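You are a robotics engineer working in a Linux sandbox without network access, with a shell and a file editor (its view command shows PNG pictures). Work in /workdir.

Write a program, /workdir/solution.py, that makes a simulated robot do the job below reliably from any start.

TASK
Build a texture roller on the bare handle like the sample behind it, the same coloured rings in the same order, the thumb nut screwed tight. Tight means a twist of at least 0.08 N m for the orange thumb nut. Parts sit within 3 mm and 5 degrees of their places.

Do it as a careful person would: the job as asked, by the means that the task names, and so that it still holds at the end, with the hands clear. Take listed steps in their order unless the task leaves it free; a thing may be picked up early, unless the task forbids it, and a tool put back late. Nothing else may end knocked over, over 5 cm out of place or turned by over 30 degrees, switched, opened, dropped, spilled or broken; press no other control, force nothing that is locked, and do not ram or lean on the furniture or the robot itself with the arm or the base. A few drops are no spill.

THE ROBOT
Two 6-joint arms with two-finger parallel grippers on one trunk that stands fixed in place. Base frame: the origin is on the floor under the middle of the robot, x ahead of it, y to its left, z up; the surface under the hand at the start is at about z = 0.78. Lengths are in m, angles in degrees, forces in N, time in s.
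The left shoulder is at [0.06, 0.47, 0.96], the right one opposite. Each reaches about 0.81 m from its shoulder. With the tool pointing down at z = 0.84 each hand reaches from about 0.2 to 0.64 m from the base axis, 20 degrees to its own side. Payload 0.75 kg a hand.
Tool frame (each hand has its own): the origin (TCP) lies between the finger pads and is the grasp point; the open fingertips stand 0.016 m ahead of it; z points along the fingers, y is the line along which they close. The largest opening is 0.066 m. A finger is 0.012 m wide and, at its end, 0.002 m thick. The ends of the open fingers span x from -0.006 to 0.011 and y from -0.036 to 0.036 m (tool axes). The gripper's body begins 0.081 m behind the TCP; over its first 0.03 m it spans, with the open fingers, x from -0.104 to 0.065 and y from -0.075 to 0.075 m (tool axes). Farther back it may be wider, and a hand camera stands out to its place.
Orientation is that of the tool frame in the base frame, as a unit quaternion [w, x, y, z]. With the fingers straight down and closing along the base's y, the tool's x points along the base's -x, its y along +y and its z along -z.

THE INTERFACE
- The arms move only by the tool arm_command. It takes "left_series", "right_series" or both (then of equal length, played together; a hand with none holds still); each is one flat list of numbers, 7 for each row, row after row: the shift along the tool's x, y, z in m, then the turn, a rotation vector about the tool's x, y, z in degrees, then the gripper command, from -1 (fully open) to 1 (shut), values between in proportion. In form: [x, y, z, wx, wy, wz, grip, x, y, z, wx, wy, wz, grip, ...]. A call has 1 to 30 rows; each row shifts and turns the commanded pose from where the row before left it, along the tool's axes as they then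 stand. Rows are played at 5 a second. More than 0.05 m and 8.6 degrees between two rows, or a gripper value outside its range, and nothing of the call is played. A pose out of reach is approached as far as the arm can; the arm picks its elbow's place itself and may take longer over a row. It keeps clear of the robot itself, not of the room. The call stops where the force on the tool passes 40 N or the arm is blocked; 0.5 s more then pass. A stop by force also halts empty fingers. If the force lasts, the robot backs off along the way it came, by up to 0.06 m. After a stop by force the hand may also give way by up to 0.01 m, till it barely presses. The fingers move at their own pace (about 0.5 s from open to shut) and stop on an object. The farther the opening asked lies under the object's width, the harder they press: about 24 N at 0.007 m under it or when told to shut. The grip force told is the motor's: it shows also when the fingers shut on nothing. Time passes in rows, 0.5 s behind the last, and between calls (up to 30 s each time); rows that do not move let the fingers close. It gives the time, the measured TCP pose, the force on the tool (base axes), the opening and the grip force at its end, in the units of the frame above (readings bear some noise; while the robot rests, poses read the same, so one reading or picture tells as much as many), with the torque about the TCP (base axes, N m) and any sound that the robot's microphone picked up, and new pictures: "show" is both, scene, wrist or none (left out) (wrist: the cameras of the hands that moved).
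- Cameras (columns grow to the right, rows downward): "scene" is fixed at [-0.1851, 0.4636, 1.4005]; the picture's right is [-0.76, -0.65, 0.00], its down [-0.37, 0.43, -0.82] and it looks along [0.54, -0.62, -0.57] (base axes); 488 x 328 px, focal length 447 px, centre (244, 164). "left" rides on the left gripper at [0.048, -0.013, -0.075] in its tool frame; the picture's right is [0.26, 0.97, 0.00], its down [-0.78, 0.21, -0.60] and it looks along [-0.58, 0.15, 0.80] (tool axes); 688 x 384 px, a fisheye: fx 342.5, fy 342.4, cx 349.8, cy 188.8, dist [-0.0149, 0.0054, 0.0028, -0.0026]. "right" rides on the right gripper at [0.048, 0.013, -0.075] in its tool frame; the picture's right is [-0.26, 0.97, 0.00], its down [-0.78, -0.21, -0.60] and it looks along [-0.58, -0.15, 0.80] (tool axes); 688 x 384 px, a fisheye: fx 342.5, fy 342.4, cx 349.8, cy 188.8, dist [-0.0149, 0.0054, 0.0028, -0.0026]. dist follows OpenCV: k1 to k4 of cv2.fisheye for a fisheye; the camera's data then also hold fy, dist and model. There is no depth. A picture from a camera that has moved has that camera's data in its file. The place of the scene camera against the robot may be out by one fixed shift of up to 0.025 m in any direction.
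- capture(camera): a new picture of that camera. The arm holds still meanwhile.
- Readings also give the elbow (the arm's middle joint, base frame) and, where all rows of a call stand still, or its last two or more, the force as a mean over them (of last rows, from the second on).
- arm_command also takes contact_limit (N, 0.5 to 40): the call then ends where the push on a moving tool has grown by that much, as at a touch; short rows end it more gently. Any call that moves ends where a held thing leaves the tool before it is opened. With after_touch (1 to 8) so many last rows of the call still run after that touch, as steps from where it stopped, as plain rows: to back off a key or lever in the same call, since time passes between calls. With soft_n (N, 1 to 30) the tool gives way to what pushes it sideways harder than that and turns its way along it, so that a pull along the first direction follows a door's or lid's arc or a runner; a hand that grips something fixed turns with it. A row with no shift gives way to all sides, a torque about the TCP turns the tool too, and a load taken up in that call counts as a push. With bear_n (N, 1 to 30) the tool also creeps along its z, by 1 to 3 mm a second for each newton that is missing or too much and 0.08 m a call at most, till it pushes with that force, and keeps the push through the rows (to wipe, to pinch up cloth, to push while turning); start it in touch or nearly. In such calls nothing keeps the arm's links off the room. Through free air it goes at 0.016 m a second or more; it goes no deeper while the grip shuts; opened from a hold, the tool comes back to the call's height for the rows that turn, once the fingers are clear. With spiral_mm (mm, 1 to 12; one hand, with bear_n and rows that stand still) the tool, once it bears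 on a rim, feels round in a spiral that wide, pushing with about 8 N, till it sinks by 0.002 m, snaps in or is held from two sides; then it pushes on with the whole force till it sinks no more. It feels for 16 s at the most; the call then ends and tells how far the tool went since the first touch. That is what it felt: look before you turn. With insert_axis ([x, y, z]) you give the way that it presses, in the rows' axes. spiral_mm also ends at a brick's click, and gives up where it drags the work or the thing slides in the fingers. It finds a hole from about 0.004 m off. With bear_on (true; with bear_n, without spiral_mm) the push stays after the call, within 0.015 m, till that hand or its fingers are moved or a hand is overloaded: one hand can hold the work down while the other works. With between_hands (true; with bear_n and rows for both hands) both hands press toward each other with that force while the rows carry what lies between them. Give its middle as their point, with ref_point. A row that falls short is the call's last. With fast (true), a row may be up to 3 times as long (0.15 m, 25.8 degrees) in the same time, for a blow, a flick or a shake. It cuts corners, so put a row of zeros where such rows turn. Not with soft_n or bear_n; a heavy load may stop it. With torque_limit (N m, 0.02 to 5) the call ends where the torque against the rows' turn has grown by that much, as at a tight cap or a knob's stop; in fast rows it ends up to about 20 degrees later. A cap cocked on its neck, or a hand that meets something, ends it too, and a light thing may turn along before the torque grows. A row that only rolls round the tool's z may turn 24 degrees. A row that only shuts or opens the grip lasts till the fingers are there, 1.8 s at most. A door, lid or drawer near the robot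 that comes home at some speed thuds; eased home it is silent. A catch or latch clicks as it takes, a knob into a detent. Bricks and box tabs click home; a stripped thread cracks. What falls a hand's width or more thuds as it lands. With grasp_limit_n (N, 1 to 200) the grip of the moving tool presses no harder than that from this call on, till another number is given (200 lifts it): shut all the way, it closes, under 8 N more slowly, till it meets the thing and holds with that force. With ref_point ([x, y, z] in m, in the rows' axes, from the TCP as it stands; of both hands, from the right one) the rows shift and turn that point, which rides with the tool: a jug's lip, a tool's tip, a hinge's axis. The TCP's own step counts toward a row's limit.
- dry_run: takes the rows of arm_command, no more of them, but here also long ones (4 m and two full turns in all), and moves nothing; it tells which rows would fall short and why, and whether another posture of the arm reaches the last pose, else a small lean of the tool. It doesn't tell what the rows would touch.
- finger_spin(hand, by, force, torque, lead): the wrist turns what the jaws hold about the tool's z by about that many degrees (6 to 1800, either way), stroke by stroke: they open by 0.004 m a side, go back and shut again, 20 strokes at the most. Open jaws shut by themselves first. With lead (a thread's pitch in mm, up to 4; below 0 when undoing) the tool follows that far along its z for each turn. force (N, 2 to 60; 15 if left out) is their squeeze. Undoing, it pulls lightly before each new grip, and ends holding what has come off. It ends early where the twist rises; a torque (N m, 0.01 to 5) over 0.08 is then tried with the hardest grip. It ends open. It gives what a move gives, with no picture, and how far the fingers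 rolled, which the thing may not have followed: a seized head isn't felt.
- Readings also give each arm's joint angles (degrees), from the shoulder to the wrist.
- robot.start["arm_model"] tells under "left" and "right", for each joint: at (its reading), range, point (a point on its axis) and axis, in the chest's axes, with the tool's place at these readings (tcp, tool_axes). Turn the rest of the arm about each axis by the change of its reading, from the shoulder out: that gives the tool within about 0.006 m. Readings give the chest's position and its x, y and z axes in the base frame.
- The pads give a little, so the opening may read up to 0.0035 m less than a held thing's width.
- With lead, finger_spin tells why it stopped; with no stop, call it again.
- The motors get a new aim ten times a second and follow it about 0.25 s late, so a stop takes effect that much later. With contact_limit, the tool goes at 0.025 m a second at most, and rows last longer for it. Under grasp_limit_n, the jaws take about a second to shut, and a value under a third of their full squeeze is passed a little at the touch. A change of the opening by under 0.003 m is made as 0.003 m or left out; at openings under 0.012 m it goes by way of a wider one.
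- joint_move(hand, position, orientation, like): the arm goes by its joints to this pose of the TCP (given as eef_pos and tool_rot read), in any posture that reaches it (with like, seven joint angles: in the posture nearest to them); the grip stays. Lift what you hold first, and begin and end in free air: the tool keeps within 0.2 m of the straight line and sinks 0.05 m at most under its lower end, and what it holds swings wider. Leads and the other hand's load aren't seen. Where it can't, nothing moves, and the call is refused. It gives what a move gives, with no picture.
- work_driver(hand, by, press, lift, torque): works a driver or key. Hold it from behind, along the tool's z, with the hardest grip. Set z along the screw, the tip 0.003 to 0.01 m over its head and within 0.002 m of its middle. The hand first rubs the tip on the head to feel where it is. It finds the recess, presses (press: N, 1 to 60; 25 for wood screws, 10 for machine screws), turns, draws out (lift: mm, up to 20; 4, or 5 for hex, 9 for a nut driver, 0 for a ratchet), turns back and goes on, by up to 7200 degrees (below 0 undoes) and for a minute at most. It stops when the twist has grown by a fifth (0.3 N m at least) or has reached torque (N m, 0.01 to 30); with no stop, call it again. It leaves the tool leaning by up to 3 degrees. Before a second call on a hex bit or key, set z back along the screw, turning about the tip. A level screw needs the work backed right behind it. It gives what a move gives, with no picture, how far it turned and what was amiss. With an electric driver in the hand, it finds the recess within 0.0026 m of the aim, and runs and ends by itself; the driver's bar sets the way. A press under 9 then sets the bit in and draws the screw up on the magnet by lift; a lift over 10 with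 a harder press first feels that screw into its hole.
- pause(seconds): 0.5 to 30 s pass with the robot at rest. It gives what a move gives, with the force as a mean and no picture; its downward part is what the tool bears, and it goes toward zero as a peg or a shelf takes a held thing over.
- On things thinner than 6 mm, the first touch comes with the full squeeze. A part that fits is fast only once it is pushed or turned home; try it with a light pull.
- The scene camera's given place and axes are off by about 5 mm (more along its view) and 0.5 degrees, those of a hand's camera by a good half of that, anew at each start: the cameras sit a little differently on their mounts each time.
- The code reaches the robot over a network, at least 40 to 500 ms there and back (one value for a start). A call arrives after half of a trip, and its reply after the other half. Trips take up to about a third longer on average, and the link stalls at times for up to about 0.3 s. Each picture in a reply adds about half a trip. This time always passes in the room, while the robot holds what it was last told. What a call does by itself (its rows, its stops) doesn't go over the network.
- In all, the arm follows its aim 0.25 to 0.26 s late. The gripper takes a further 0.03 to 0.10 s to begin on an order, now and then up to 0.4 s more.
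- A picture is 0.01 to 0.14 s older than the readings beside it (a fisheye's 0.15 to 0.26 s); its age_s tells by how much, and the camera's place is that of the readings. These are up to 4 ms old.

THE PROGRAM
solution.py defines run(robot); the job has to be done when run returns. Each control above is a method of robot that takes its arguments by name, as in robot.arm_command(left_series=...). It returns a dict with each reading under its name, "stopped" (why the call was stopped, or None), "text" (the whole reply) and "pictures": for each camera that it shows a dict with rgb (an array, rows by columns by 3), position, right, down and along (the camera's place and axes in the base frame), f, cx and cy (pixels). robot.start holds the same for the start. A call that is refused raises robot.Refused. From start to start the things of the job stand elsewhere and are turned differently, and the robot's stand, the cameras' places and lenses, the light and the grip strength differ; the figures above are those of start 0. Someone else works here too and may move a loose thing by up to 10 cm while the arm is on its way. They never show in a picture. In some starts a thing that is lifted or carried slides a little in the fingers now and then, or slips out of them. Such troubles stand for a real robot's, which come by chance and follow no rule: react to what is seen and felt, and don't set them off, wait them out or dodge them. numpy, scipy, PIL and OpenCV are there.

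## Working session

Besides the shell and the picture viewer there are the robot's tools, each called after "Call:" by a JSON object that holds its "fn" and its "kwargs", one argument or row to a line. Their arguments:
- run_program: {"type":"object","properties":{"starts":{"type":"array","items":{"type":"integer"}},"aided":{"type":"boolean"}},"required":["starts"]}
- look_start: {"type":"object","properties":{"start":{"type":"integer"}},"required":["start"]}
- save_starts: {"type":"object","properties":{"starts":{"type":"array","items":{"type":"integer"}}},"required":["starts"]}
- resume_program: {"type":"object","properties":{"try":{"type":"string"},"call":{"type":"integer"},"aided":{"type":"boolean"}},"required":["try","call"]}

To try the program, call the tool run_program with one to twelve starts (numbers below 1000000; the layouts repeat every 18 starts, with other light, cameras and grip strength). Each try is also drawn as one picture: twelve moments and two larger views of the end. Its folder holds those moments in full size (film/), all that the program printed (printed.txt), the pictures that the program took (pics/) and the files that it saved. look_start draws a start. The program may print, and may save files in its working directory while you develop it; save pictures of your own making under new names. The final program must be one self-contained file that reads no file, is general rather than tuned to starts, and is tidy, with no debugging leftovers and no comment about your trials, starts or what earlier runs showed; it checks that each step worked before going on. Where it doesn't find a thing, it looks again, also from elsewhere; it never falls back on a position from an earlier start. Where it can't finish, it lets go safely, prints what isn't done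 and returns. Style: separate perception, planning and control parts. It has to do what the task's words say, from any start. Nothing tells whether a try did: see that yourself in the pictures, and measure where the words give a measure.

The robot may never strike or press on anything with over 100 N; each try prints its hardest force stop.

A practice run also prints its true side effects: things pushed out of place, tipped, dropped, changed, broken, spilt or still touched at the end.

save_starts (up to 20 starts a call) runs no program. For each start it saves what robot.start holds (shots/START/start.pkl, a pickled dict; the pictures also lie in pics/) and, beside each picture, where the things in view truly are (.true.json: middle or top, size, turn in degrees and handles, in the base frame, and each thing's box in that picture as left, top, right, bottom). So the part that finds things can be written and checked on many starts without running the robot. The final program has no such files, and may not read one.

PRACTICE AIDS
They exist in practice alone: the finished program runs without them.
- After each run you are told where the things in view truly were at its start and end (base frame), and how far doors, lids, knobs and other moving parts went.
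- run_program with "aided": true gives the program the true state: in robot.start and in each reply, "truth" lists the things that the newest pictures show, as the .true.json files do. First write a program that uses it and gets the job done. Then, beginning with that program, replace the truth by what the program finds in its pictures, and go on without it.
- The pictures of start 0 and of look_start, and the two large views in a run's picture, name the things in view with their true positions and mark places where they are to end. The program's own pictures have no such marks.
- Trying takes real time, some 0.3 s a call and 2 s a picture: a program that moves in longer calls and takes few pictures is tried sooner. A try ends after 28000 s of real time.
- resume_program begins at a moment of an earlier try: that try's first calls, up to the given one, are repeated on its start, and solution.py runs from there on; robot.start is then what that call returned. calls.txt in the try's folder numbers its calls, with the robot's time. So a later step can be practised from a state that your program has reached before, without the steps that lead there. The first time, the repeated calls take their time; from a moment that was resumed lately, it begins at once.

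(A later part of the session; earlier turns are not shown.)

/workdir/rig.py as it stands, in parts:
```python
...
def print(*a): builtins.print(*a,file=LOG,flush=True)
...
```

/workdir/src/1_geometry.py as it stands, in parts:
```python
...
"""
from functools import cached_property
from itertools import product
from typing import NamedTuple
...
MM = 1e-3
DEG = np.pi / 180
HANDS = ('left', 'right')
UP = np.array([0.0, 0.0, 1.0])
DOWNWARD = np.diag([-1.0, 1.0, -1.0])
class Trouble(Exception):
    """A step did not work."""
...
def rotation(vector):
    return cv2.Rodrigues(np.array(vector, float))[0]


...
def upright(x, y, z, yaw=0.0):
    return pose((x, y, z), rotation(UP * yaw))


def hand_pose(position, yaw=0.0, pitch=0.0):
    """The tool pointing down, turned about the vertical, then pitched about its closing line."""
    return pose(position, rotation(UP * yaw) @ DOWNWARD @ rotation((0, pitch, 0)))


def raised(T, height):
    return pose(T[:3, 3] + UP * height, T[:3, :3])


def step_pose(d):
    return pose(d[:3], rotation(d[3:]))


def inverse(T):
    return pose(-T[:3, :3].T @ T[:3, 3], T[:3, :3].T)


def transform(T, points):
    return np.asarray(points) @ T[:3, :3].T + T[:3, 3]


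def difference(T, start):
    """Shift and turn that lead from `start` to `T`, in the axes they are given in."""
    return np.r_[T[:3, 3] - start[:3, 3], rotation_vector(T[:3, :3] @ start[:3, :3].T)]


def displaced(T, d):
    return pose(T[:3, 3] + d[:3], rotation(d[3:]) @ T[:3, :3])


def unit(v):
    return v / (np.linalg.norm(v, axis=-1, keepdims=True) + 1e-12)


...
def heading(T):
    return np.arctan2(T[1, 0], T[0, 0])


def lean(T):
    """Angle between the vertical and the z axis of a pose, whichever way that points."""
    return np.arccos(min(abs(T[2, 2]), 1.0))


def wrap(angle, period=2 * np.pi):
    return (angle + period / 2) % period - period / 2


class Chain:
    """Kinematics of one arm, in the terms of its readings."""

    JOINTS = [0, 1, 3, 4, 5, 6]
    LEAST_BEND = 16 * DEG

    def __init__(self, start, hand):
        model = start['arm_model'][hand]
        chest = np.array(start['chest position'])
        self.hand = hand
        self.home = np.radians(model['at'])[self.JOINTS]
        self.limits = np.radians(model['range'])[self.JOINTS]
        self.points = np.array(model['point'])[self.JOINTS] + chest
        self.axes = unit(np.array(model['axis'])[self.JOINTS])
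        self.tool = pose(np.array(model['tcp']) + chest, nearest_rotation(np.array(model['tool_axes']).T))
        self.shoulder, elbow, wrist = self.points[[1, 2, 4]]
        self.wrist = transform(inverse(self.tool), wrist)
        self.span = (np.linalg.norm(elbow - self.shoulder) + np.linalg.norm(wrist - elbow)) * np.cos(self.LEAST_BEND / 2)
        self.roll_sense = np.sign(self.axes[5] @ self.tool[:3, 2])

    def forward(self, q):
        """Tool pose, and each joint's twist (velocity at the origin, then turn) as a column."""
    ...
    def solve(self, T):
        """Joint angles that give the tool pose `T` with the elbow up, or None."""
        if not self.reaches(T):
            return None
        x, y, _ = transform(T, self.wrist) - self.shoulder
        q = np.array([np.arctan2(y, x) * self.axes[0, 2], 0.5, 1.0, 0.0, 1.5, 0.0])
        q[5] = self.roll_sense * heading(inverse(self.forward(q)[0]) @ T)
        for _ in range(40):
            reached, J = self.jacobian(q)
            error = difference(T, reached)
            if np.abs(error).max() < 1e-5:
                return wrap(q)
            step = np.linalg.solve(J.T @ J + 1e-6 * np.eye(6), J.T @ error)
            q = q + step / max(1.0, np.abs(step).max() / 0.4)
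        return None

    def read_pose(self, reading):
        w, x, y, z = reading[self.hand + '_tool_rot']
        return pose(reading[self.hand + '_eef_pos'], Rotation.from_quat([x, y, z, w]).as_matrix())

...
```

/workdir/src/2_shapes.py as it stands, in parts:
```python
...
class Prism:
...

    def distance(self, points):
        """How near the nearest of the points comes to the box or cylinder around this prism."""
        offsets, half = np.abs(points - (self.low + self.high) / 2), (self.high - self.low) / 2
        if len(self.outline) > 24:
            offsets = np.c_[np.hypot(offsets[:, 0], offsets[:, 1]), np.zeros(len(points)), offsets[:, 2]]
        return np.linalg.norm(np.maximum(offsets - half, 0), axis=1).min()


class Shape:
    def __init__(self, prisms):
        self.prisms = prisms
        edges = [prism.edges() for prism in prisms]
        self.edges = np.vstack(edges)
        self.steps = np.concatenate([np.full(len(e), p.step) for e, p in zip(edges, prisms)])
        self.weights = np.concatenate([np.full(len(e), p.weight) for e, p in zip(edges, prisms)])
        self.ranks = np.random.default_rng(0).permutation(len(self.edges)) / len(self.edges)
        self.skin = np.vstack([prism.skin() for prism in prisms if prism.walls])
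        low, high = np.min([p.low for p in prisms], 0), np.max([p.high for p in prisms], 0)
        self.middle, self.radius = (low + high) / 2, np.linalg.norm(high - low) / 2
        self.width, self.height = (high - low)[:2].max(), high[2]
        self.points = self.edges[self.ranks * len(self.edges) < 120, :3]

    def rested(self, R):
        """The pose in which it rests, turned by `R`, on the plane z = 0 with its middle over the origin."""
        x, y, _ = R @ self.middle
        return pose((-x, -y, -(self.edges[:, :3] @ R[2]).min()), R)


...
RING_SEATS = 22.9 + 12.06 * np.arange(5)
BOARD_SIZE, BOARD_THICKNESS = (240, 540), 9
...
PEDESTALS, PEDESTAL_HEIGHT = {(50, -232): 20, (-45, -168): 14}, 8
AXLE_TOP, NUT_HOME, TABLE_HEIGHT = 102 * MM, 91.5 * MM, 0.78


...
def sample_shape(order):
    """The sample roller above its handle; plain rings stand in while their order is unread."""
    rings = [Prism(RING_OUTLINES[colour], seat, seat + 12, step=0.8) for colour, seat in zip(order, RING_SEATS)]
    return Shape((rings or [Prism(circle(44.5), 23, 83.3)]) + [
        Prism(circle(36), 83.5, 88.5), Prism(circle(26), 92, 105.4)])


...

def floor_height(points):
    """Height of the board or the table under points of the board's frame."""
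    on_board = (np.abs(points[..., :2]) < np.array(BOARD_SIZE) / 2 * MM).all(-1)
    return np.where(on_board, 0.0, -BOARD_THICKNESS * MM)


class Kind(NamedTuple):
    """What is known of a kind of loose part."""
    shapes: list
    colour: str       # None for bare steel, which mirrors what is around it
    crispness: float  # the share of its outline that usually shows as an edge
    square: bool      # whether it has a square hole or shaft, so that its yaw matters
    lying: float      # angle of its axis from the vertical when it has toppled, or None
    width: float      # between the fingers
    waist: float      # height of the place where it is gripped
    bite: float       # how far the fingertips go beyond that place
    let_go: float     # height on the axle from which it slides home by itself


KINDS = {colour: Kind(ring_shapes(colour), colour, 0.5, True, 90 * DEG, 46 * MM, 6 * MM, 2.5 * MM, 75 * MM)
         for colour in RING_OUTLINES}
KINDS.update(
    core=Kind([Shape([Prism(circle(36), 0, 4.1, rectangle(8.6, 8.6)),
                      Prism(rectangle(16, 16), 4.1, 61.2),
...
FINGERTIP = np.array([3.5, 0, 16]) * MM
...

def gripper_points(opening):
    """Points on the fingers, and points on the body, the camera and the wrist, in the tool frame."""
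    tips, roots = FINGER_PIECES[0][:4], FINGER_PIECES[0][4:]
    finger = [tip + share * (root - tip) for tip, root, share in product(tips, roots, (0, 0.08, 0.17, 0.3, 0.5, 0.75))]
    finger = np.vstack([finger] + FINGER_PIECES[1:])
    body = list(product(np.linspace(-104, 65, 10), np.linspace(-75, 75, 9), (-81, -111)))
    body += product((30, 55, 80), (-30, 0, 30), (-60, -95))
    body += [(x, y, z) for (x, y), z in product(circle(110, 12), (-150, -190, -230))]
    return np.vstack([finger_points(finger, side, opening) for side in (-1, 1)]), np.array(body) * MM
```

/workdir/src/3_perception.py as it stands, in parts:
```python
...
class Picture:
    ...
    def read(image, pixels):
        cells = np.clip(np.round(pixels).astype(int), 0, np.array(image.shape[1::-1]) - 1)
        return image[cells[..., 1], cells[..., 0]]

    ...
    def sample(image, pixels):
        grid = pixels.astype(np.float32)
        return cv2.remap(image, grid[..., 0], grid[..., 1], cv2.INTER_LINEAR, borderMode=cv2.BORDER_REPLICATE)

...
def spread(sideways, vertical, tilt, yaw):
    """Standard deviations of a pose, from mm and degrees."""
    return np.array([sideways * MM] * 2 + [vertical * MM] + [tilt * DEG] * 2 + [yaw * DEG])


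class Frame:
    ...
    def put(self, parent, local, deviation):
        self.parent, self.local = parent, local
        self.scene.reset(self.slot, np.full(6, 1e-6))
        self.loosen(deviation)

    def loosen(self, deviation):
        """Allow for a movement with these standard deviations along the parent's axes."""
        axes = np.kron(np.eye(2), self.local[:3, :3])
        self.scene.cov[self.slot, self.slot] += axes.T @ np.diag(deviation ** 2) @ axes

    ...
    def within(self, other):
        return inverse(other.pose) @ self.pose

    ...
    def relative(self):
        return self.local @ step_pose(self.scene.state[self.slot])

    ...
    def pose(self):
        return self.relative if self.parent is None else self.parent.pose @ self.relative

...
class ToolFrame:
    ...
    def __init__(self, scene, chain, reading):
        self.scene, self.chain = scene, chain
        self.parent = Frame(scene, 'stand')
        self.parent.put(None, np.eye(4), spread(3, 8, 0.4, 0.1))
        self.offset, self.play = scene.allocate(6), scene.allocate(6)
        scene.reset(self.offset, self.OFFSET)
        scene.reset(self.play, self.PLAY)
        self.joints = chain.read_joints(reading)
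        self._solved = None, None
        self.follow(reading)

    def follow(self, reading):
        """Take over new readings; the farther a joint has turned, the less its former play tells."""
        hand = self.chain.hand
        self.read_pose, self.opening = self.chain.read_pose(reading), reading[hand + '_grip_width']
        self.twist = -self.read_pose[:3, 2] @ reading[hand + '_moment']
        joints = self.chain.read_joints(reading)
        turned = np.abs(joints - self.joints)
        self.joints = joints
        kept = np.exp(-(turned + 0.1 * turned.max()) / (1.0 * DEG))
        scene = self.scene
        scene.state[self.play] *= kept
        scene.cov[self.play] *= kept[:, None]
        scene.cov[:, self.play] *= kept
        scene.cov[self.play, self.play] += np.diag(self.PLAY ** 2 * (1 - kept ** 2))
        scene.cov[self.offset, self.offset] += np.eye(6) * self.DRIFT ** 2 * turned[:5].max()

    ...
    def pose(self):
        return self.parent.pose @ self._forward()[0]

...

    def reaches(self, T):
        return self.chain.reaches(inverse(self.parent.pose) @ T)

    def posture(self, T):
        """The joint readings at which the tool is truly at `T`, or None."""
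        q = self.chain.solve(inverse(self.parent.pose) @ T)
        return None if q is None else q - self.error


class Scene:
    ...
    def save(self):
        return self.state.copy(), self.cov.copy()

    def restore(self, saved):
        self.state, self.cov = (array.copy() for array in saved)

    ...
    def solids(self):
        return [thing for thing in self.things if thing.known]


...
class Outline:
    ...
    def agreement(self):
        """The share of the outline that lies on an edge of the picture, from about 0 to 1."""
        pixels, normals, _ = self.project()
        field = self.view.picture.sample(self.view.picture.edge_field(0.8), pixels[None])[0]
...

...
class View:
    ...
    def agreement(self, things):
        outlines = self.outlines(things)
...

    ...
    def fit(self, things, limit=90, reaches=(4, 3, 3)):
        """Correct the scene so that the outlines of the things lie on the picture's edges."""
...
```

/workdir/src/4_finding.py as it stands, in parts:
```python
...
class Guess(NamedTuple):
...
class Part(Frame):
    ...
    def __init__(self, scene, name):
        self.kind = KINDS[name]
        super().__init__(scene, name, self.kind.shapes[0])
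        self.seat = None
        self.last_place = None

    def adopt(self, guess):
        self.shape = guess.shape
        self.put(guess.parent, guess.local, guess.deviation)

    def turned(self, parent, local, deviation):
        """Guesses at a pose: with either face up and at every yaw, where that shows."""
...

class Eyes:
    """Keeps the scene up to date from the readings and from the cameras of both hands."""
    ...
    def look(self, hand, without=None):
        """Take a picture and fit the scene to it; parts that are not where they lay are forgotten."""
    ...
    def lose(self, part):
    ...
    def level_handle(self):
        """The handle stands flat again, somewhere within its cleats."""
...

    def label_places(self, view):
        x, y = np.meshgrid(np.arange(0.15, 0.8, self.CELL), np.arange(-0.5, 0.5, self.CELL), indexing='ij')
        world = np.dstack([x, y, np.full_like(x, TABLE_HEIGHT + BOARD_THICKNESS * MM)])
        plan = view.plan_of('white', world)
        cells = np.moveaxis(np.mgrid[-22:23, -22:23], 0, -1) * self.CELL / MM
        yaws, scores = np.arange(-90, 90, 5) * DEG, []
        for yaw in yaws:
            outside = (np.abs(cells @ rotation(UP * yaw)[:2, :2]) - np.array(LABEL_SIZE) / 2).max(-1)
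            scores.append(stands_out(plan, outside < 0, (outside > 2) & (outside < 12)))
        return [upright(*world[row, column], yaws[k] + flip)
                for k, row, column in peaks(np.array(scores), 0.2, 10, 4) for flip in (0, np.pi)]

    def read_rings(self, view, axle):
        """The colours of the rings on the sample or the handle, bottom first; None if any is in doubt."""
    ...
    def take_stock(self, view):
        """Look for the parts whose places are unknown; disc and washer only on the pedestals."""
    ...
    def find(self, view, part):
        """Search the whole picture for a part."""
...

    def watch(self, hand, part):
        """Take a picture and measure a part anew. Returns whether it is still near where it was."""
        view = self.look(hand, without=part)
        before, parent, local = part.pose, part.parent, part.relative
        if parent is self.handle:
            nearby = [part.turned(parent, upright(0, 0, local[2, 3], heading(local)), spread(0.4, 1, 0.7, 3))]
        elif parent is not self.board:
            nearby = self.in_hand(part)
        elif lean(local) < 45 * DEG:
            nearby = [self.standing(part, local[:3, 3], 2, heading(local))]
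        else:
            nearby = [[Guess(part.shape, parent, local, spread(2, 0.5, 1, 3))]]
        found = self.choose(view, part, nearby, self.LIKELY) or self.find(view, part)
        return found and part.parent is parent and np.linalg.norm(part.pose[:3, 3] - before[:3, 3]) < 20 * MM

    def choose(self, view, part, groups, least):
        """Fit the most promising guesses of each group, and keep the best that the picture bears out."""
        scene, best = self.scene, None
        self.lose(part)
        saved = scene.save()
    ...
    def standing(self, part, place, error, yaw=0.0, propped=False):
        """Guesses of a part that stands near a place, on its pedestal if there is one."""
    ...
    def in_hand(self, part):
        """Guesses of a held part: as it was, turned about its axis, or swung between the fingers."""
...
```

```bash
cd /workdir; python - <<'E'
import re
def sub(f,a,b):
    s=open(f).read();assert s.count(a)==1,(f,a,s.count(a));open(f,'w').write(s.replace(a,b))
g='src/1_geometry.py'
sub(g,"    LEAST_BEND = 16 * DEG\n","    LEAST_BEND = 12 * DEG\n")
sub(g,"        self.span = (np.linalg.norm(elbow - self.shoulder) + np.linalg.norm(wrist - elbow)) * np.cos(self.LEAST_BEND / 2)\n","        self.length = np.linalg.norm(elbow - self.shoulder) + np.linalg.norm(wrist - elbow)\n")
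sub(g,"""    def reaches(self, T):
        return np.linalg.norm(transform(T, self.wrist) - self.shoulder) < self.span
""","""    def bend(self, T):
        \"\"\"How far the elbow is from straight with the tool at `T`.\"\"\"
        return 2 * np.arccos(min(np.linalg.norm(transform(T, self.wrist) - self.shoulder) / self.length, 1.0))
""")
sub(g,"        if not self.reaches(T):\n","        if self.bend(T) < self.LEAST_BEND:\n")
p='src/3_perception.py'
sub(p,"""    def reaches(self, T):
        return self.chain.reaches(inverse(self.parent.pose) @ T)
""","""    def bend(self, T):
        return self.chain.bend(inverse(self.parent.pose) @ T)
""")
sub(p,"        self.scene, self.chain = scene, chain\n","        self.scene, self.chain, self.hand = scene, chain, chain.hand\n")
sub(p,"""        hand = self.chain.hand
        self.read_pose, self.opening = self.chain.read_pose(reading), reading[hand + '_grip_width']
        self.twist = -self.read_pose[:3, 2] @ reading[hand + '_moment']
""","""        self.read_pose, self.opening = self.chain.read_pose(reading), reading[self.hand + '_grip_width']
        self.twist = -self.read_pose[:3, 2] @ reading[self.hand + '_moment']
""")
s='src/2_shapes.py'
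sub(s,'''def floor_height(points):
    """Height of the board or the table under points of the board's frame."""
    on_board = (np.abs(points[..., :2]) < np.array(BOARD_SIZE) / 2 * MM).all(-1)
''','''def floor_height(points, margin=0.0):
    """Height of the board or the table under points of the board's frame."""
    on_board = (np.abs(points[..., :2]) < np.array(BOARD_SIZE) / 2 * MM + margin).all(-1)
''')
sub(s,'''    def distance(self, points):
        """How near the nearest of the points comes to the box or cylinder around this prism."""''','''    def distances(self, points):
        """How near each of the points comes to the box or cylinder around this prism."""''')
sub(s,"axis=1).min()\n\n\nclass Shape","axis=1)\n\n\nclass Shape")
sub(s,"AXLE_TOP, NUT_HOME, TABLE_HEIGHT = 102 * MM, 91.5 * MM, 0.78\n","AXLE_TOP, ROLLER_TOP, NUT_HOME, TABLE_HEIGHT = 102 * MM, 106 * MM, 91.5 * MM, 0.78\nSEATS = {'core': 18.5 * MM, 'disc': 83.4 * MM, 'washer': 88.5 * MM, 'nut': 97.3 * MM}\n")
sub(s,"def gripper_points(opening):\n","@cache\ndef gripper_points(opening):\n")
sub(s,"""    let_go: float     # height on the axle from which it slides home by itself

""","""    let_go: float     # height on the axle from which it slides home by itself

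    @property
    def opening(self):
        return self.width + 18 * MM

""")
sub(g,"from functools import cached_property\n","from functools import cache, cached_property\n")
f='src/4_finding.py'
sub(f,"""        self.seat = None
        self.last_place = None
""","""        self.seat = None
        self.last_place = None

    @property
    def held(self):
        return isinstance(self.parent, ToolFrame)
""")
sub(f,'''    def watch(self, hand, part):
        """Take a picture and measure a part anew. Returns whether it is still near where it was."""
        view = self.look(hand, without=part)
        before, parent, local = part.pose, part.parent, part.relative
        if parent is self.handle:
            nearby = [part.turned(parent, upright(0, 0, local[2, 3], heading(local)), spread(0.4, 1, 0.7, 3))]
        elif parent is not self.board:
            nearby = self.in_hand(part)
        elif lean(local) < 45 * DEG:
            nearby = [self.standing(part, local[:3, 3], 2, heading(local))]
        else:
            nearby = [[Guess(part.shape, parent, local, spread(2, 0.5, 1, 3))]]
        found = self.choose(view, part, nearby, self.LIKELY) or self.find(view, part)
        return found and part.parent is parent and np.linalg.norm(part.pose[:3, 3] - before[:3, 3]) < 20 * MM
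''','''    def watch(self, hand, part):
        """Take a picture and measure a part anew. Returns whether it is still near where it was."""
        view = self.look(hand, without=part)
        before, parent, local = part.pose, part.parent, part.relative
        if part.held:
            former = Guess(part.shape, parent, local, self.IN_HAND)
            if self.choose(view, part, self.in_hand(part), self.LIKELY):
                return True
            part.adopt(former)
            return False
        if parent is self.handle:
            nearby = self.on_axle(part)
        elif lean(local) < 8 * DEG:
            nearby = [self.standing(part, local[:3, 3], 3, heading(local))]
        else:
            nearby = [[Guess(part.shape, parent, local, spread(3, 1, 2, 4))]]
        found = self.choose(view, part, nearby, self.LIKELY) or self.find(view, part)
        return found and np.linalg.norm((part.pose - before)[:2, 3]) < 20 * MM
''')
sub(f,'''    def label_places(self, view):''','''    def recognise_fixture(self, view):
        """Fit a first picture of the other hand, whose errors are still unknown, to the fixture."""
        saved = self.scene.save()
        for first in (self.label, self.sample):
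            view.fit([first], 120, (6, 4, 3))
            view.fit([self.board, self.label, self.sample, self.handle])
            if view.agreement([self.label]) > 0.65 and view.agreement([self.board, self.handle]) > 0.35:
                return True
            self.scene.restore(saved)
        return False

    def label_places(self, view):''')
E
cat > src/5_planning.py <<'E'


# ----------------------------------------------------------------------------
# Planning
# ----------------------------------------------------------------------------

class Placement(NamedTuple):
    cost: float
    base: Frame         # the handle, or the board when the part is only set down
    place: np.ndarray   # the part's pose in that frame


class Hold(NamedTuple):
    cost: float
    hand: str
    grip: np.ndarray    # the tool's pose in the part's frame


def cheapest(options):
    best = min(options, key=lambda option: option[0], default=(np.inf,))
    return best if np.isfinite(best[0]) else None


def outward_axis(tool, position):
    """A turn about this axis makes the fingers point away from the shoulder."""
    return unit(np.cross(position - tool.chain.shoulder, UP))


def stretch(tool, T):
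    """The cost of a pose that needs a straight elbow or a leaning hand."""
    bend = tool.bend(T)
    if bend < 15 * DEG:
        return np.inf
    return (max(42 * DEG - bend, 0) / (10 * DEG)) ** 2 + (lean(T) / (20 * DEG)) ** 2


def strain(tool, T):
    """The cost of a pose for the whole arm; infinite near a joint's limit or a straight wrist."""
    cost = stretch(tool, T)
    q = tool.posture(T) if np.isfinite(cost) else None
    low, high = tool.chain.limits.T
    if q is None or min((q - low)[2:].min(), (high - q)[2:].min()) < 10 * DEG or q[4] < 20 * DEG:
        return np.inf
    return cost + (max(45 * DEG - q[4], 0) / (15 * DEG)) ** 2 + (q[3] / (45 * DEG)) ** 2 + (q[5] / (200 * DEG)) ** 2


class Routes:
    """Poses to look from, to rest in and to screw in, and the ways to them."""

    DOWN_SIGHT = np.array([-35, 0, 185]) * MM
    SIDE_SIGHT = np.array([-140, 0, 110]) * MM
    HEADROOM = 32 * MM
    WOUND_BACK = -150 * DEG

    def __init__(self, eyes):
        self.eyes = eyes

    @staticmethod
    def rest(hand):
        side = 1 if hand == 'left' else -1
        return hand_pose((0.29, side * 0.38, 1.02), -side * 20 * DEG)

    def viewpoint(self, target, yaw=0.0, sight=DOWN_SIGHT, hands=HANDS):
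        """The hand and the pose that best bring a point into a line of sight clear of the fingers."""
        options = []
        for hand, tilt in product(hands, np.arange(0, 31, 5) * DEG):
            tool = self.eyes.tools[hand]
            R = rotation(outward_axis(tool, target) * tilt) @ hand_pose(target, yaw)[:3, :3]
            ray = R @ sight
            T = pose(target + ray * sight[2] / ray[2], R)
            options.append((strain(tool, T), hand, T))
        best = cheapest(options)
        return best[1:] if best else None

    def viewpoints(self, targets, **options):
        """Views of some points: first all from straight ahead, then from either side."""
        for yaw, target in product(np.array([0, 50, -50]) * DEG, targets):
            found = self.viewpoint(np.asarray(target), yaw, **options)
            if found:
                yield found

    def spinner(self, tool, position):
        """The tool pointing down at a place, with its last joint wound back for a stroke."""
        T = hand_pose(position)
        q = tool.posture(T)
        return None if q is None else T @ upright(0, 0, 0, self.WOUND_BACK - tool.chain.roll_sense * q[5])

    def eased(self, tool, T):
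        """The pose, leaned just as far as it takes to keep the elbow bent."""
        axis = outward_axis(tool, T[:3, 3])
        leaned = (displaced(T, np.r_[0, 0, 0, axis * angle]) for angle in np.arange(60) * DEG)
        return next((each for each in leaned if tool.bend(each) > 26 * DEG), T)

    def route(self, tool, goal):
        """Three legs of poses: up, across above everything that stands on the board, and down."""
        start, goal = tool.pose, self.eased(tool, goal)
        end = tool.posture(goal)
        if end is None:
            raise Trouble(f'the {tool.hand} hand cannot reach its goal')
        count = 1 + int(max(np.linalg.norm((goal - start)[:2, 3]) / (30 * MM), np.abs(end - tool.joints).max() / (7 * DEG)))
        turns = [(tool.parent.pose @ tool.chain.forward(q + tool.error)[0])[:3, :3]
                 for q in np.linspace(tool.joints, end, count + 1)]
        points = np.vstack([*gripper_points(66 * MM)] + [
            transform(part.relative, part.shape.points) for part in self.eyes.parts.values() if part.parent is tool])
        floor = self.eyes.board.pose[2, 3] if self.eyes.board.known else TABLE_HEIGHT + 40 * MM
        across = []
        for position, R in zip(np.linspace(start[:3, 3], goal[:3, 3], count + 1), turns):
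            lowest = position[2] + (points @ R[2]).min()
            across.append(raised(pose(position, R), max(0.0, floor + ROLLER_TOP + self.HEADROOM - lowest)))
        legs = self.plumb_line(start, across[0]), across[1:], self.plumb_line(across[-1], goal)
        return [[self.eased(tool, T) for T in leg] for leg in legs]

    @staticmethod
    def plumb_line(start, end):
        return list(np.linspace(start, end, 2 + int(abs(end[2, 3] - start[2, 3]) / (18 * MM)))[1:])


class Handling:
    """Chooses how to hold one part and where to put it, as things stand now."""

    YAWS = np.arange(0, 360, 15) * DEG
    QUARTERS = YAWS[::6]
    HOVER = 7 * MM
    DETOUR = 4.0

    def __init__(self, eyes, part):
        self.eyes, self.part, self.kind = eyes, part, part.kind
        self.obstacles = [(inverse(thing.pose), prism) for thing in eyes.scene.solids() if thing is not part
                          for prism in thing.shape.prisms if prism.solid is not None]
        self.into_board = inverse(eyes.board.pose)
        self._costs, self._spots = {}, {}

    def distances(self, points):
        return np.min([prism.distances(transform(into, points)) for into, prism in self.obstacles], 0)

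    def heights(self, points, margin=0.0):
        local = transform(self.into_board, points)
        return local[:, 2] - floor_height(local, margin)

    def off_floor(self, T):
        """The pose, raised if the fingertips would be in the board or the table."""
        tips = transform(T, gripper_points(self.kind.opening)[0])
        return raised(T, max(0.0, 0.3 * MM - self.heights(tips, 3 * MM).min()))

    def cost(self, hand, T, rise):
        """The cost of coming straight down on a pose from some height, and of opening the fingers there."""
        key = hand, np.round(T, 4).tobytes()
        if key not in self._costs:
            cost = strain(self.eyes.tools[hand], raised(T, rise))
            self._costs[key] = cost + self.crowding(T) if np.isfinite(cost) else cost
        return self._costs[key]

    def crowding(self, T):
        fingers, body = (transform(T, points) for points in gripper_points(self.kind.opening))
        distances = self.distances(np.vstack([fingers, body]))
        finger_room = distances[:len(fingers)].min()
        body_room = min(distances[len(fingers):].min(), self.heights(body).min())
        if finger_room < 0.8 * MM or body_room < 4 * MM:
            return np.inf
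        return (3 * MM / finger_room) ** 2 + (12 * MM / body_room) ** 2

    def hold(self):
        """The hand and the grip that are best for both taking the part and putting it in its next place."""
        part, kind, best = self.part, self.kind, Hold(np.inf, None, None)
        pitches = np.arange(0, 41, 10) if lean(part.pose) < 45 * DEG else np.arange(40, 101, 5)
        for pitch, sign, yaw, hand in product(pitches * DEG, (1, -1), self.QUARTERS if kind.square else self.YAWS, HANDS):
            ideal = part.pose @ hand_pose(UP * kind.waist, yaw, sign * pitch) @ pose(UP * kind.bite - FINGERTIP)
            T = self.off_floor(ideal)
            cost = ((T - ideal)[2, 3] / (2 * MM)) ** 2
            if abs(T[2, 1]) > 0.35 or T[2, 2] > -0.5 or cost + stretch(self.eyes.tools[hand], T) >= best.cost:
                continue
            cost += self.cost(hand, T, 20 * MM)
            grip = inverse(part.pose) @ T
            placement = self.placement(hand, grip) if cost < best.cost else None
            if placement and cost + placement.cost < best.cost:
                best = Hold(cost + placement.cost, hand, grip)
        if best.hand is None:
            raise Trouble(f'no hand can take the {part.name}')
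        return best

    def placement(self, hand, grip):
        """On the axle if the hand gets there well with this grip, else where it can be taken up better."""
        direct = self.on_axle(hand, grip)
        if direct and direct.cost < self.DETOUR:
            return direct
        return cheapest(option for option in (direct, self.on_board(hand, grip)) if option)

    def on_axle(self, hand, grip):
        handle, core = self.eyes.handle, self.eyes.parts['core']
        keyed = self.kind.square and self.part is not core
        places = [upright(0, 0, self.kind.let_go, yaw)
                  for yaw in (heading(core.relative) + self.QUARTERS if keyed else self.YAWS)]
        rise = AXLE_TOP + self.HOVER - self.kind.let_go
        return cheapest(Placement(self.cost(hand, handle.pose @ place @ grip, rise), handle, place) for place in places)

    def on_board(self, hand, grip):
        board = self.eyes.board
        options = []
        for (onward, spot), yaw in product(self.free_spots(hand), self.YAWS):
            place = upright(*spot, yaw)
            T = self.off_floor(board.pose @ place @ grip)
            options.append(Placement(self.DETOUR + onward + self.cost(hand, T, 20 * MM), board, place))
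        return cheapest(options)

    def free_spots(self, hand):
        """Bare spots of the board that this hand reaches, each with the cost of the way on to the axle."""
        if hand not in self._spots:
            board, label, tools = self.eyes.board, self.eyes.label, self.eyes.tools
            spots = np.array(list(product(np.arange(-96, 97, 12), np.arange(-240, 241, 12), [0]))) * MM
            world = transform(board.pose, spots)
            room = np.minimum(self.distances(world), label.shape.prisms[0].distances(spots)) - self.part.shape.width / 2
            axle = transform(self.eyes.handle.pose, UP * (AXLE_TOP + self.HOVER + self.kind.waist))
            last_leg = {each: self.reach(tools[each], axle, 25 * DEG) for each in HANDS}
            options = []
            for spot, place, gap in zip(spots, world + UP * (self.kind.waist + 20 * MM), room):
                if gap > 8 * MM:
                    onward = min(self.reach(tools[each], place, 0) + last_leg[each] for each in HANDS) + (10 * MM / gap) ** 2
                    options.append((onward + self.reach(tools[hand], place, 25 * DEG), onward, spot))
            options.sort(key=lambda option: option[0])
            self._spots[hand] = [option[1:] for option in options[:4:3]]
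        return self._spots[hand]

    @staticmethod
    def reach(tool, position, most):
        """The least stretch with which the fingertips get to a place, leaning no more than `most`."""
        axis = outward_axis(tool, position)
        return min(stretch(tool, pose(position, rotation(axis * tilt) @ DOWNWARD) @ pose(-FINGERTIP * UP))
                   for tilt in np.arange(0, most + DEG, 12 * DEG))
E
cat > src/6_control.py <<'E'


# ----------------------------------------------------------------------------
# Control
# ----------------------------------------------------------------------------

class Arm:
    """Moves one hand. Goals are true poses; commands are in the terms of the arm's readings."""

    MOST_ROWS, ROW_SHIFT, ROW_TURN, WIDEST = 30, 35 * MM, 8 * DEG, 66 * MM
    STILL = np.zeros(6)

    def __init__(self, robot, eyes, hand):
        self.robot, self.eyes, self.hand = robot, eyes, hand
        self.tool = eyes.tools[hand]
        self.command, self.grip = self.tool.read_pose, -1.0

    def send(self, steps, **options):
        """Play steps of the commanded pose along its own axes. Returns why the robot stopped, or None."""
        for first in range(0, len(steps), self.MOST_ROWS):
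            some = steps[first:first + self.MOST_ROWS]
            rows = [[*step[:3], *np.degrees(step[3:]), self.grip] for step in some]
            try:
                reply = self.robot.arm_command(**{self.hand + '_series': np.ravel(rows).tolist()}, **options)
            except self.robot.Refused as refusal:
                raise Trouble(f'the robot refused a move: {refusal}') from refusal
            self.eyes.follow(reply)
            if reply['stopped']:
                self.command = self.tool.read_pose
                return reply['stopped']
            for step in some:
                self.command = self.command @ step_pose(step)
        return None

    def play(self, *legs):
        """Go through some lists of commands, and pause after each list."""
        steps, last = [], self.command
        for leg in legs:
            for command in leg:
                start, d = last, difference(command, last)
                count = 1 + int(max(np.linalg.norm(d[:3]) / self.ROW_SHIFT, np.linalg.norm(d[3:]) / self.ROW_TURN))
                for k in range(1, count + 1):
                    T = displaced(start, d * k / count)
                    steps.append(difference(inverse(last) @ T, np.eye(4)))
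                    last = T
            steps.append(self.STILL)
        stopped = self.send(steps)
        if stopped:
            raise Trouble(f'the {self.hand} arm was stopped: {stopped}')

    def aim(self, goal):
        """What the arm reads when its tool is truly at the goal."""
        q = self.tool.posture(goal)
        if q is None:
            raise Trouble(f'the {self.hand} hand cannot reach its goal')
        return self.tool.chain.forward(q)[0]

    def follow(self, legs):
        self.play(*[[self.aim(T) for T in leg] for leg in legs])

    def shift(self, goal):
        """Go to a near goal in one move, keeping the lead that the command has over the arm."""
        self.play([displaced(self.command, difference(self.aim(goal), self.tool.read_pose))])

    def settle(self, goal, point=FINGERTIP, aside=1.0 * MM, above=1.0 * MM, below=3.0 * MM):
        """Creep till a point of the tool is at its goal; it sinks only while it is in line above that."""
        lowest, pushed = np.inf, 0.0
        for count in range(45):
            miss = transform(goal, point) - transform(self.tool.pose, point)
            step = 0.7 * difference(self.aim(goal), self.tool.read_pose)
            off = max(np.hypot(*miss[:2]) / aside, np.linalg.norm(step[3:]) / DEG) / (1 + count / 25)
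            if off < 1 and -above < miss[2] < below:
                return
            if miss[2] >= below:
                step[2], lowest = max(step[2], 3 * MM), np.inf
            else:
                step[2] = np.clip(step[2], -2.5 * MM, -1 * MM) if miss[2] <= -above and off < 1.5 else 0.0
            if -miss[2] < lowest - 0.5 * MM:
                lowest, pushed = -miss[2], 0.0
            if self.command[2, 3] < self.tool.read_pose[2, 3] + 2 * MM:
                pushed -= step[2]
            if pushed > 12 * MM:
                raise Trouble(f'the {self.hand} hand is held up')
            self.play([displaced(self.command, step)])
        raise Trouble(f'the {self.hand} hand does not settle')

    def open_to(self, width=WIDEST):
        self.set_grip(max(-1.0, 1 - 2 * width / self.WIDEST))

    def shut(self):
        self.set_grip(1.0)

    def set_grip(self, grip):
        if grip != self.grip:
            self.grip = grip
            self.send([self.STILL] * 3)

    def holds(self, width):
        return self.grip == 1.0 and 0.8 * width - 2 * MM < self.tool.opening < 1.1 * width + 3 * MM

    @property
    def rolled(self):
        """The angle of the last joint, counted about the tool's z."""
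        return self.tool.chain.roll_sense * self.tool.joints[5]

    def roll(self, angle, per_row, **options):
        count = 1 + int(abs(angle) / per_row - 1e-6)
        return self.send([np.r_[0, 0, 0, 0, 0, angle / count]] * count, **options)

    def turn_about(self, point, angle):
        """Turn about a line along the tool's z through one of its points."""
        self.play([self.command @ upright(*point, angle) @ pose(-point)], [])
E
cat > src/7_job.py <<'E'


# ----------------------------------------------------------------------------
# The job
# ----------------------------------------------------------------------------

class Missing(Trouble):
    """Something has been looked for everywhere."""


class Job:
    SEARCH_SPOTS = np.array([(0, 170, 0), (-30, -20, 0), (-20, -290, 0), (70, -150, 0), (-90, -170, 0)]) * MM

    def __init__(self, robot):
        self.robot = robot
        self.eyes = Eyes(robot)
        self.routes = Routes(self.eyes)
        self.arms = {hand: Arm(robot, self.eyes, hand) for hand in HANDS}
        self.order = None
        self.to_do = ['read the sample', 'put on the core', 'put on the rings', 'put on the disc',
                      'put on the washer', 'put on the nut', 'tighten the nut']

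    def run(self):
        try:
            self.survey()
            self.to_do.pop(0)
            for names in (['core'], self.order, ['disc'], ['washer'], ['nut']):
                for name in names:
                    self.mount(self.eyes.parts[name])
                self.to_do.pop(0)
            self.tighten(self.eyes.parts['nut'])
            self.to_do.pop(0)
        except Trouble as trouble:
            print(f'Giving up, as {trouble}. Not done: {", ".join(self.to_do)}.')
        self.withdraw()

    # Getting about

    def travel(self, hand, goal):
        for other in HANDS:
            if other != hand:
                self.park(other)
        self.arms[hand].follow(self.routes.route(self.eyes.tools[hand], goal))

    def park(self, hand):
        arm, rest = self.arms[hand], self.routes.rest(hand)
        if np.linalg.norm((arm.tool.pose - rest)[:3, 3]) > 60 * MM:
            arm.follow(self.routes.route(arm.tool, rest))

    def visit(self, viewpoints):
        """Bring a camera to each of some viewpoints in turn, and give its hand."""
        for hand, T in viewpoints:
            try:
                self.travel(hand, T)
            except Trouble as trouble:
                print(f'Leaving out a view, as {trouble}.')
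                continue
            self.arms[hand].open_to()
            yield hand

    def withdraw(self):
        """Set down what is still held, and take both hands away."""
        steps = [partial(self.set_aside, part) for part in self.eyes.parts.values() if part.held]
        for hand, arm in self.arms.items():
            steps += [arm.open_to, partial(self.park, hand)]
        for step in steps:
            try:
                step()
            except Trouble as trouble:
                print(f'While withdrawing, {trouble}.')

    # Looking round

    def survey(self):
        """Find the fixture, learn the errors of both arms, read the sample, and see where the parts lie."""
        eyes = self.eyes
        self.find_fixture()
        for hand, spot in (('left', self.SEARCH_SPOTS[0]), ('right', self.SEARCH_SPOTS[2])):
            self.calibrate(hand)
            if self.order is None:
                self.read_sample(hand)
            for _ in islice(self.visit(self.routes.viewpoints([transform(eyes.board.pose, spot)], hands=[hand])), 1):
                eyes.take_stock(eyes.look(hand))
        if self.order is None:
            raise Missing('the colours of the sample cannot be read')
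        for name, seat in [*SEATS.items(), *zip(self.order, RING_SEATS * MM)]:
            eyes.parts[name].seat = seat

    def find_fixture(self):
        eyes = self.eyes
        if any(map(eyes.find_fixture, [eyes.view(hand, self.robot.start) for hand in HANDS])):
            return
        targets = [(x, y, TABLE_HEIGHT) for y, x in product((0, 0.15, -0.15), (0.48, 0.4, 0.56))]
        for hand in self.visit(self.routes.viewpoints(targets, sight=1.5 * Routes.DOWN_SIGHT)):
            if eyes.find_fixture(eyes.view(hand)):
                return
        raise Missing('the board with the sample is nowhere in sight')

    def calibrate(self, hand):
        eyes = self.eyes
        targets = transform(eyes.board.pose, np.array([(20, -20, 0), (0, -60, 0)]) * MM)
        for _ in self.visit(self.routes.viewpoints(targets, sight=1.15 * Routes.DOWN_SIGHT, hands=[hand])):
            view = eyes.view(hand)
            if eyes.recognise_fixture(view):
                eyes.take_stock(view)
                return
        raise Missing(f'the {hand} camera does not recognise the board')

    def read_sample(self, hand):
        """Read the sample's colours till two views agree."""
        eyes, readings = self.eyes, []
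        middle = transform(eyes.sample.pose, eyes.sample.shape.middle)
        for _ in self.visit(self.routes.viewpoints([middle, middle + 25 * MM * UP], sight=Routes.SIDE_SIGHT, hands=[hand])):
            view = eyes.look(hand)
            order = eyes.read_rings(view, eyes.sample)
            eyes.take_stock(view)
            if order and order in readings:
                self.order, eyes.sample.shape = order, sample_shape(order)
                return
            readings.append(order)

    def search(self, part):
        eyes = self.eyes
        spots = list(self.SEARCH_SPOTS)
        if part.last_place is not None:
            spots = sorted(spots + [part.last_place * [1, 1, 0]], key=lambda at: np.linalg.norm(at - part.last_place))
        for hand in self.visit(self.routes.viewpoints(transform(eyes.board.pose, spots))):
            if eyes.find(eyes.look(hand), part):
                return
        raise Missing(f'the {part.name} is nowhere in sight')

    # Mounting a part

    def mount(self, part):
        """Bring a part home on the axle, from wherever it is and whatever happens to it on the way."""
        misses = 0
        for _ in range(24):
            try:
                if not part.known:
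                    self.search(part)
                elif not part.held:
                    misses = 0
                    self.pick(part)
                elif misses < 3:
                    misses += 1
                    self.deliver(part)
                else:
                    self.set_aside(part)
            except Missing:
                raise
            except Trouble as trouble:
                print(f'Trying again, as {trouble}.')
                self.check_grip(part)
            if self.is_home(part):
                return
        raise Trouble(f'the {part.name} does not go on')

    def is_home(self, part):
        if part.parent is not self.eyes.handle:
            return False
        return part.relative[2, 3] < part.seat + 1.8 * MM and lean(part.relative) < 6 * DEG

    def check_grip(self, part):
        """Forget a part that has left the fingers."""
        if part.held and not self.arms[part.parent.hand].holds(part.kind.width):
            self.eyes.lose(part)

    def pick(self, part):
        eyes, kind = self.eyes, part.kind
        hold = Handling(eyes, part).hold()
        for _ in range(3):
            arm = self.arms[hold.hand]
            arm.open_to(kind.opening)
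            hover = raised(part.pose @ hold.grip, 45 * MM)
            self.travel(hold.hand, hover)
            if not eyes.watch(hold.hand, part):
                raise Trouble(f'the {part.name} is no longer where it was')
            hold = Handling(eyes, part).hold(near=arm.tool)
            if hold.hand == arm.hand and self.is_above(arm.tool, part.pose @ hold.grip):
                break
        else:
            raise Trouble(f'the {part.name} looks different from each side')
        if self.is_home(part):
            return
        self.take(arm, part, part.pose @ hold.grip)

    @staticmethod
    def is_above(tool, goal):
        d = difference(goal, tool.pose)
        return np.hypot(*d[:2]) < 25 * MM and np.linalg.norm(d[3:]) < 25 * DEG

    def take(self, arm, part, goal):
        """Come down on a part from just above it, and grip it."""
        eyes, kind = self.eyes, part.kind
        clear = max(transform(part.pose, part.shape.points)[:, 2]) + 6 * MM - transform(goal, FINGERTIP)[2]
        arm.shift(raised(goal, clear + 6 * MM))
        before = part.pose[:3, 3]
        if not eyes.watch(arm.hand, part) or np.linalg.norm(part.pose[:3, 3] - before) > 6 * MM:
            raise Trouble(f'the {part.name} has moved')
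        goal = pose(part.pose[:3, 3] - before) @ goal
        arm.settle(raised(goal, clear), aside=2 * MM, above=np.inf, below=4 * MM)
        arm.shift(raised(goal, 4 * MM))
        arm.settle(goal, aside=1.3 * MM, above=0.7 * MM, below=3 * MM)
        arm.shut()
        if not arm.holds(kind.width):
            arm.open_to(kind.opening)
            raise Trouble(f'the fingers missed the {part.name}')
        local = part.within(arm.tool)
        local[1, 3] -= transform(local, UP * kind.waist)[1]
        part.put(arm.tool, local, eyes.IN_HAND)

    def deliver(self, part):
        """Carry a held part to the axle or to a free spot, and put it there."""
        placement = Handling(self.eyes, part).placement(part.parent.hand, inverse(part.relative))
        if placement is None:
            raise Trouble(f'the {part.name} sits badly in the fingers')
        if placement.base is self.eyes.handle:
            self.thread_on(part, placement.place)
        else:
            self.set_down(part, placement.place)

    def set_aside(self, part):
        placement = Handling(self.eyes, part).on_board(part.parent.hand, inverse(part.relative))
        if placement is None:
            placement = Handling(self.eyes, part).as_it_hangs()
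        self.set_down(part, placement.place)

    def set_down(self, part, place):
        eyes, arm = self.eyes, self.arms[part.parent.hand]

        def goal(height):
            return raised(Handling(eyes, part).off_floor(eyes.board.pose @ place @ inverse(part.relative)), height)

        self.travel(arm.hand, goal(25 * MM))
        eyes.watch(arm.hand, part)
        arm.shift(goal(6 * MM))
        try:
            arm.settle(goal(0), aside=3 * MM, above=0.8 * MM, below=np.inf)
        except Trouble:
            if part.within(eyes.board)[2, 3] > place[2, 3] + 8 * MM:
                raise
        x, y, _ = part.within(eyes.board)[:3, 3]
        arm.open_to(part.kind.opening)
        part.put(eyes.board, pose((x, y, place[2, 3]), place[:3, :3]), spread(2, 0.5, 0.5, 3))

    def thread_on(self, part, place):
        """Line a held part up over the axle, lower it till the axle guides it, and let it slide home."""
        eyes, arm, kind = self.eyes, self.arms[part.parent.hand], part.kind
        yaw, hover = heading(place), AXLE_TOP + Handling.HOVER

        def goal(height):
            now = heading(part.within(eyes.handle))
            keyed = kind.square and part.name != 'core'
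            wanted = now + wrap(heading(eyes.parts['core'].relative) - now, np.pi / 2) if keyed else now
            return eyes.handle.pose @ upright(0, 0, height, wanted) @ inverse(part.relative)

        def check():
            if not eyes.watch(arm.hand, part):
                raise Trouble(f'the {part.name} cannot be seen in the fingers')
            return part.within(eyes.handle)

        if np.hypot(*part.within(eyes.handle)[:2, 3]) > 6 * MM:
            self.travel(arm.hand, eyes.handle.pose @ upright(0, 0, hover + 14 * MM, yaw) @ inverse(part.relative))
            check()
            arm.shift(goal(hover + 4 * MM))
        for _ in range(3):
            arm.settle(goal(hover), part.relative[:3, 3], aside=0.8 * MM, above=1.5 * MM, below=4 * MM)
            now = check()
            if np.hypot(*now[:2, 3]) < 1.5 * MM and lean(now) < 3 * DEG:
                break
        arm.settle(goal(kind.let_go), part.relative[:3, 3], aside=1.0 * MM, above=0.5 * MM, below=np.inf)
        now = check()
        if np.hypot(*now[:2, 3]) > 3 * MM or now[2, 3] > kind.let_go + 2 * MM or lean(now) > 8 * DEG:
            raise Trouble(f'the {part.name} has not gone over the axle')
        arm.open_to(kind.opening)
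        part.put(eyes.handle, upright(0, 0, part.seat, heading(now)), spread(0.5, 1, 1, 4))
        arm.follow([[self.routes.eased(arm.tool, raised(arm.tool.pose, rise)) for rise in (15 * MM, 30 * MM)]])
        eyes.level_handle()
        for other in eyes.parts.values():
            if other.parent is eyes.handle:
                other.loosen(spread(0.2, 0.05, 0.1, 3 if other.kind.square else 0))
        eyes.watch(arm.hand, part)

    # The nut

    def tighten(self, nut):
        """Run the nut down stroke by stroke, then turn it home in small steps while feeling the twist."""
        eyes = self.eyes
        position = transform(nut.pose, UP * 19 * MM)
        arm = max(self.arms.values(), key=lambda each: each.tool.bend(hand_pose(position)))
        goal = self.routes.spinner(arm.tool, position)
        if goal is None:
            raise Trouble('no hand reaches the nut from straight above')
        arm.open_to(nut.kind.opening)
        self.travel(arm.hand, raised(goal, 30 * MM))
        self.watch_nut(arm, nut)
        arm.shift(raised(self.nut_grip(arm, nut, 0), 8 * MM))
        snug = False
        for _ in range(20):
            self.watch_nut(arm, nut)
            point = np.array([3.0 if snug else 0.5, 0, 0]) * MM
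            arm.settle(self.nut_grip(arm, nut, point[0]), aside=0.7 * MM, above=1.5 * MM, below=4.5 * MM)
            arm.shut()
            if not arm.holds(nut.kind.width):
                raise Trouble('the fingers missed the nut')
            if snug:
                tight = self.turn_home(arm, point)
                snug = False
            else:
                tight = False
                snug = bool(arm.roll(-2 * Routes.WOUND_BACK, 10 * DEG, torque_limit=0.06))
            arm.open_to(nut.kind.opening)
            if tight:
                self.watch_nut(arm, nut)
                if nut.relative[2, 3] > NUT_HOME + 1.8 * MM:
                    raise Trouble('the nut has jammed above its seat')
                return
            arm.roll(Routes.WOUND_BACK - arm.rolled, 20 * DEG)
        raise Trouble('the nut does not get tight')

    def watch_nut(self, arm, nut):
        self.eyes.level_handle()
        if not self.eyes.watch(arm.hand, nut) or not self.is_home(nut):
            raise Trouble('the nut has come off')

    def nut_grip(self, arm, nut, offset):
        """The tool upright over the nut at its present yaw, with the nut so far along its x."""
        position = transform(self.eyes.handle.pose, UP * (nut.relative[2, 3] + 19 * MM))
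        return hand_pose(position, heading(arm.tool.pose) + np.pi) @ pose((-offset, 0, 0))

    @staticmethod
    def turn_home(arm, point):
        """Turn on in small steps till the nut is at its stop. Returns whether it got there."""
        firm = 0
        for _ in range(36):
            arm.turn_about(point, 3 * DEG)
            firm = firm + 1 if arm.tool.twist > 0.12 else 0
            if arm.tool.twist > 0.23 or firm > 10:
                return True
        return False


def run(robot):
    Job(robot).run()
E
sed -i 's/from functools import cache, cached_property/from functools import cache, cached_property, partial/; s/from itertools import product/from itertools import islice, product/' src/1_geometry.py
df -h /workdir /tmp; head -20 runs/011_start0/calls.txt; python --version
```

```text
Filesystem      Size  Used Avail Use% Mounted on
/dev/vda        252G  2.1G   80G   3% /
/dev/vda        252G  2.1G   80G   3% /
1 2.7 s arm_command
2 5.0 s arm_command
3 5.0 s capture
4 7.9 s arm_command
5 8.0 s capture
6 11.7 s arm_command
7 11.8 s capture
8 13.9 s arm_command
9 14.1 s capture
10 16.4 s arm_command
11 17.4 s arm_command
12 18.4 s arm_command
13 19.4 s arm_command
14 19.5 s capture
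15 20.8 s arm_command
16 21.9 s arm_command
17 22.9 s arm_command
18 23.9 s arm_command
19 24.0 s capture
20 25.9 s arm_command
Python 3.13.15
```

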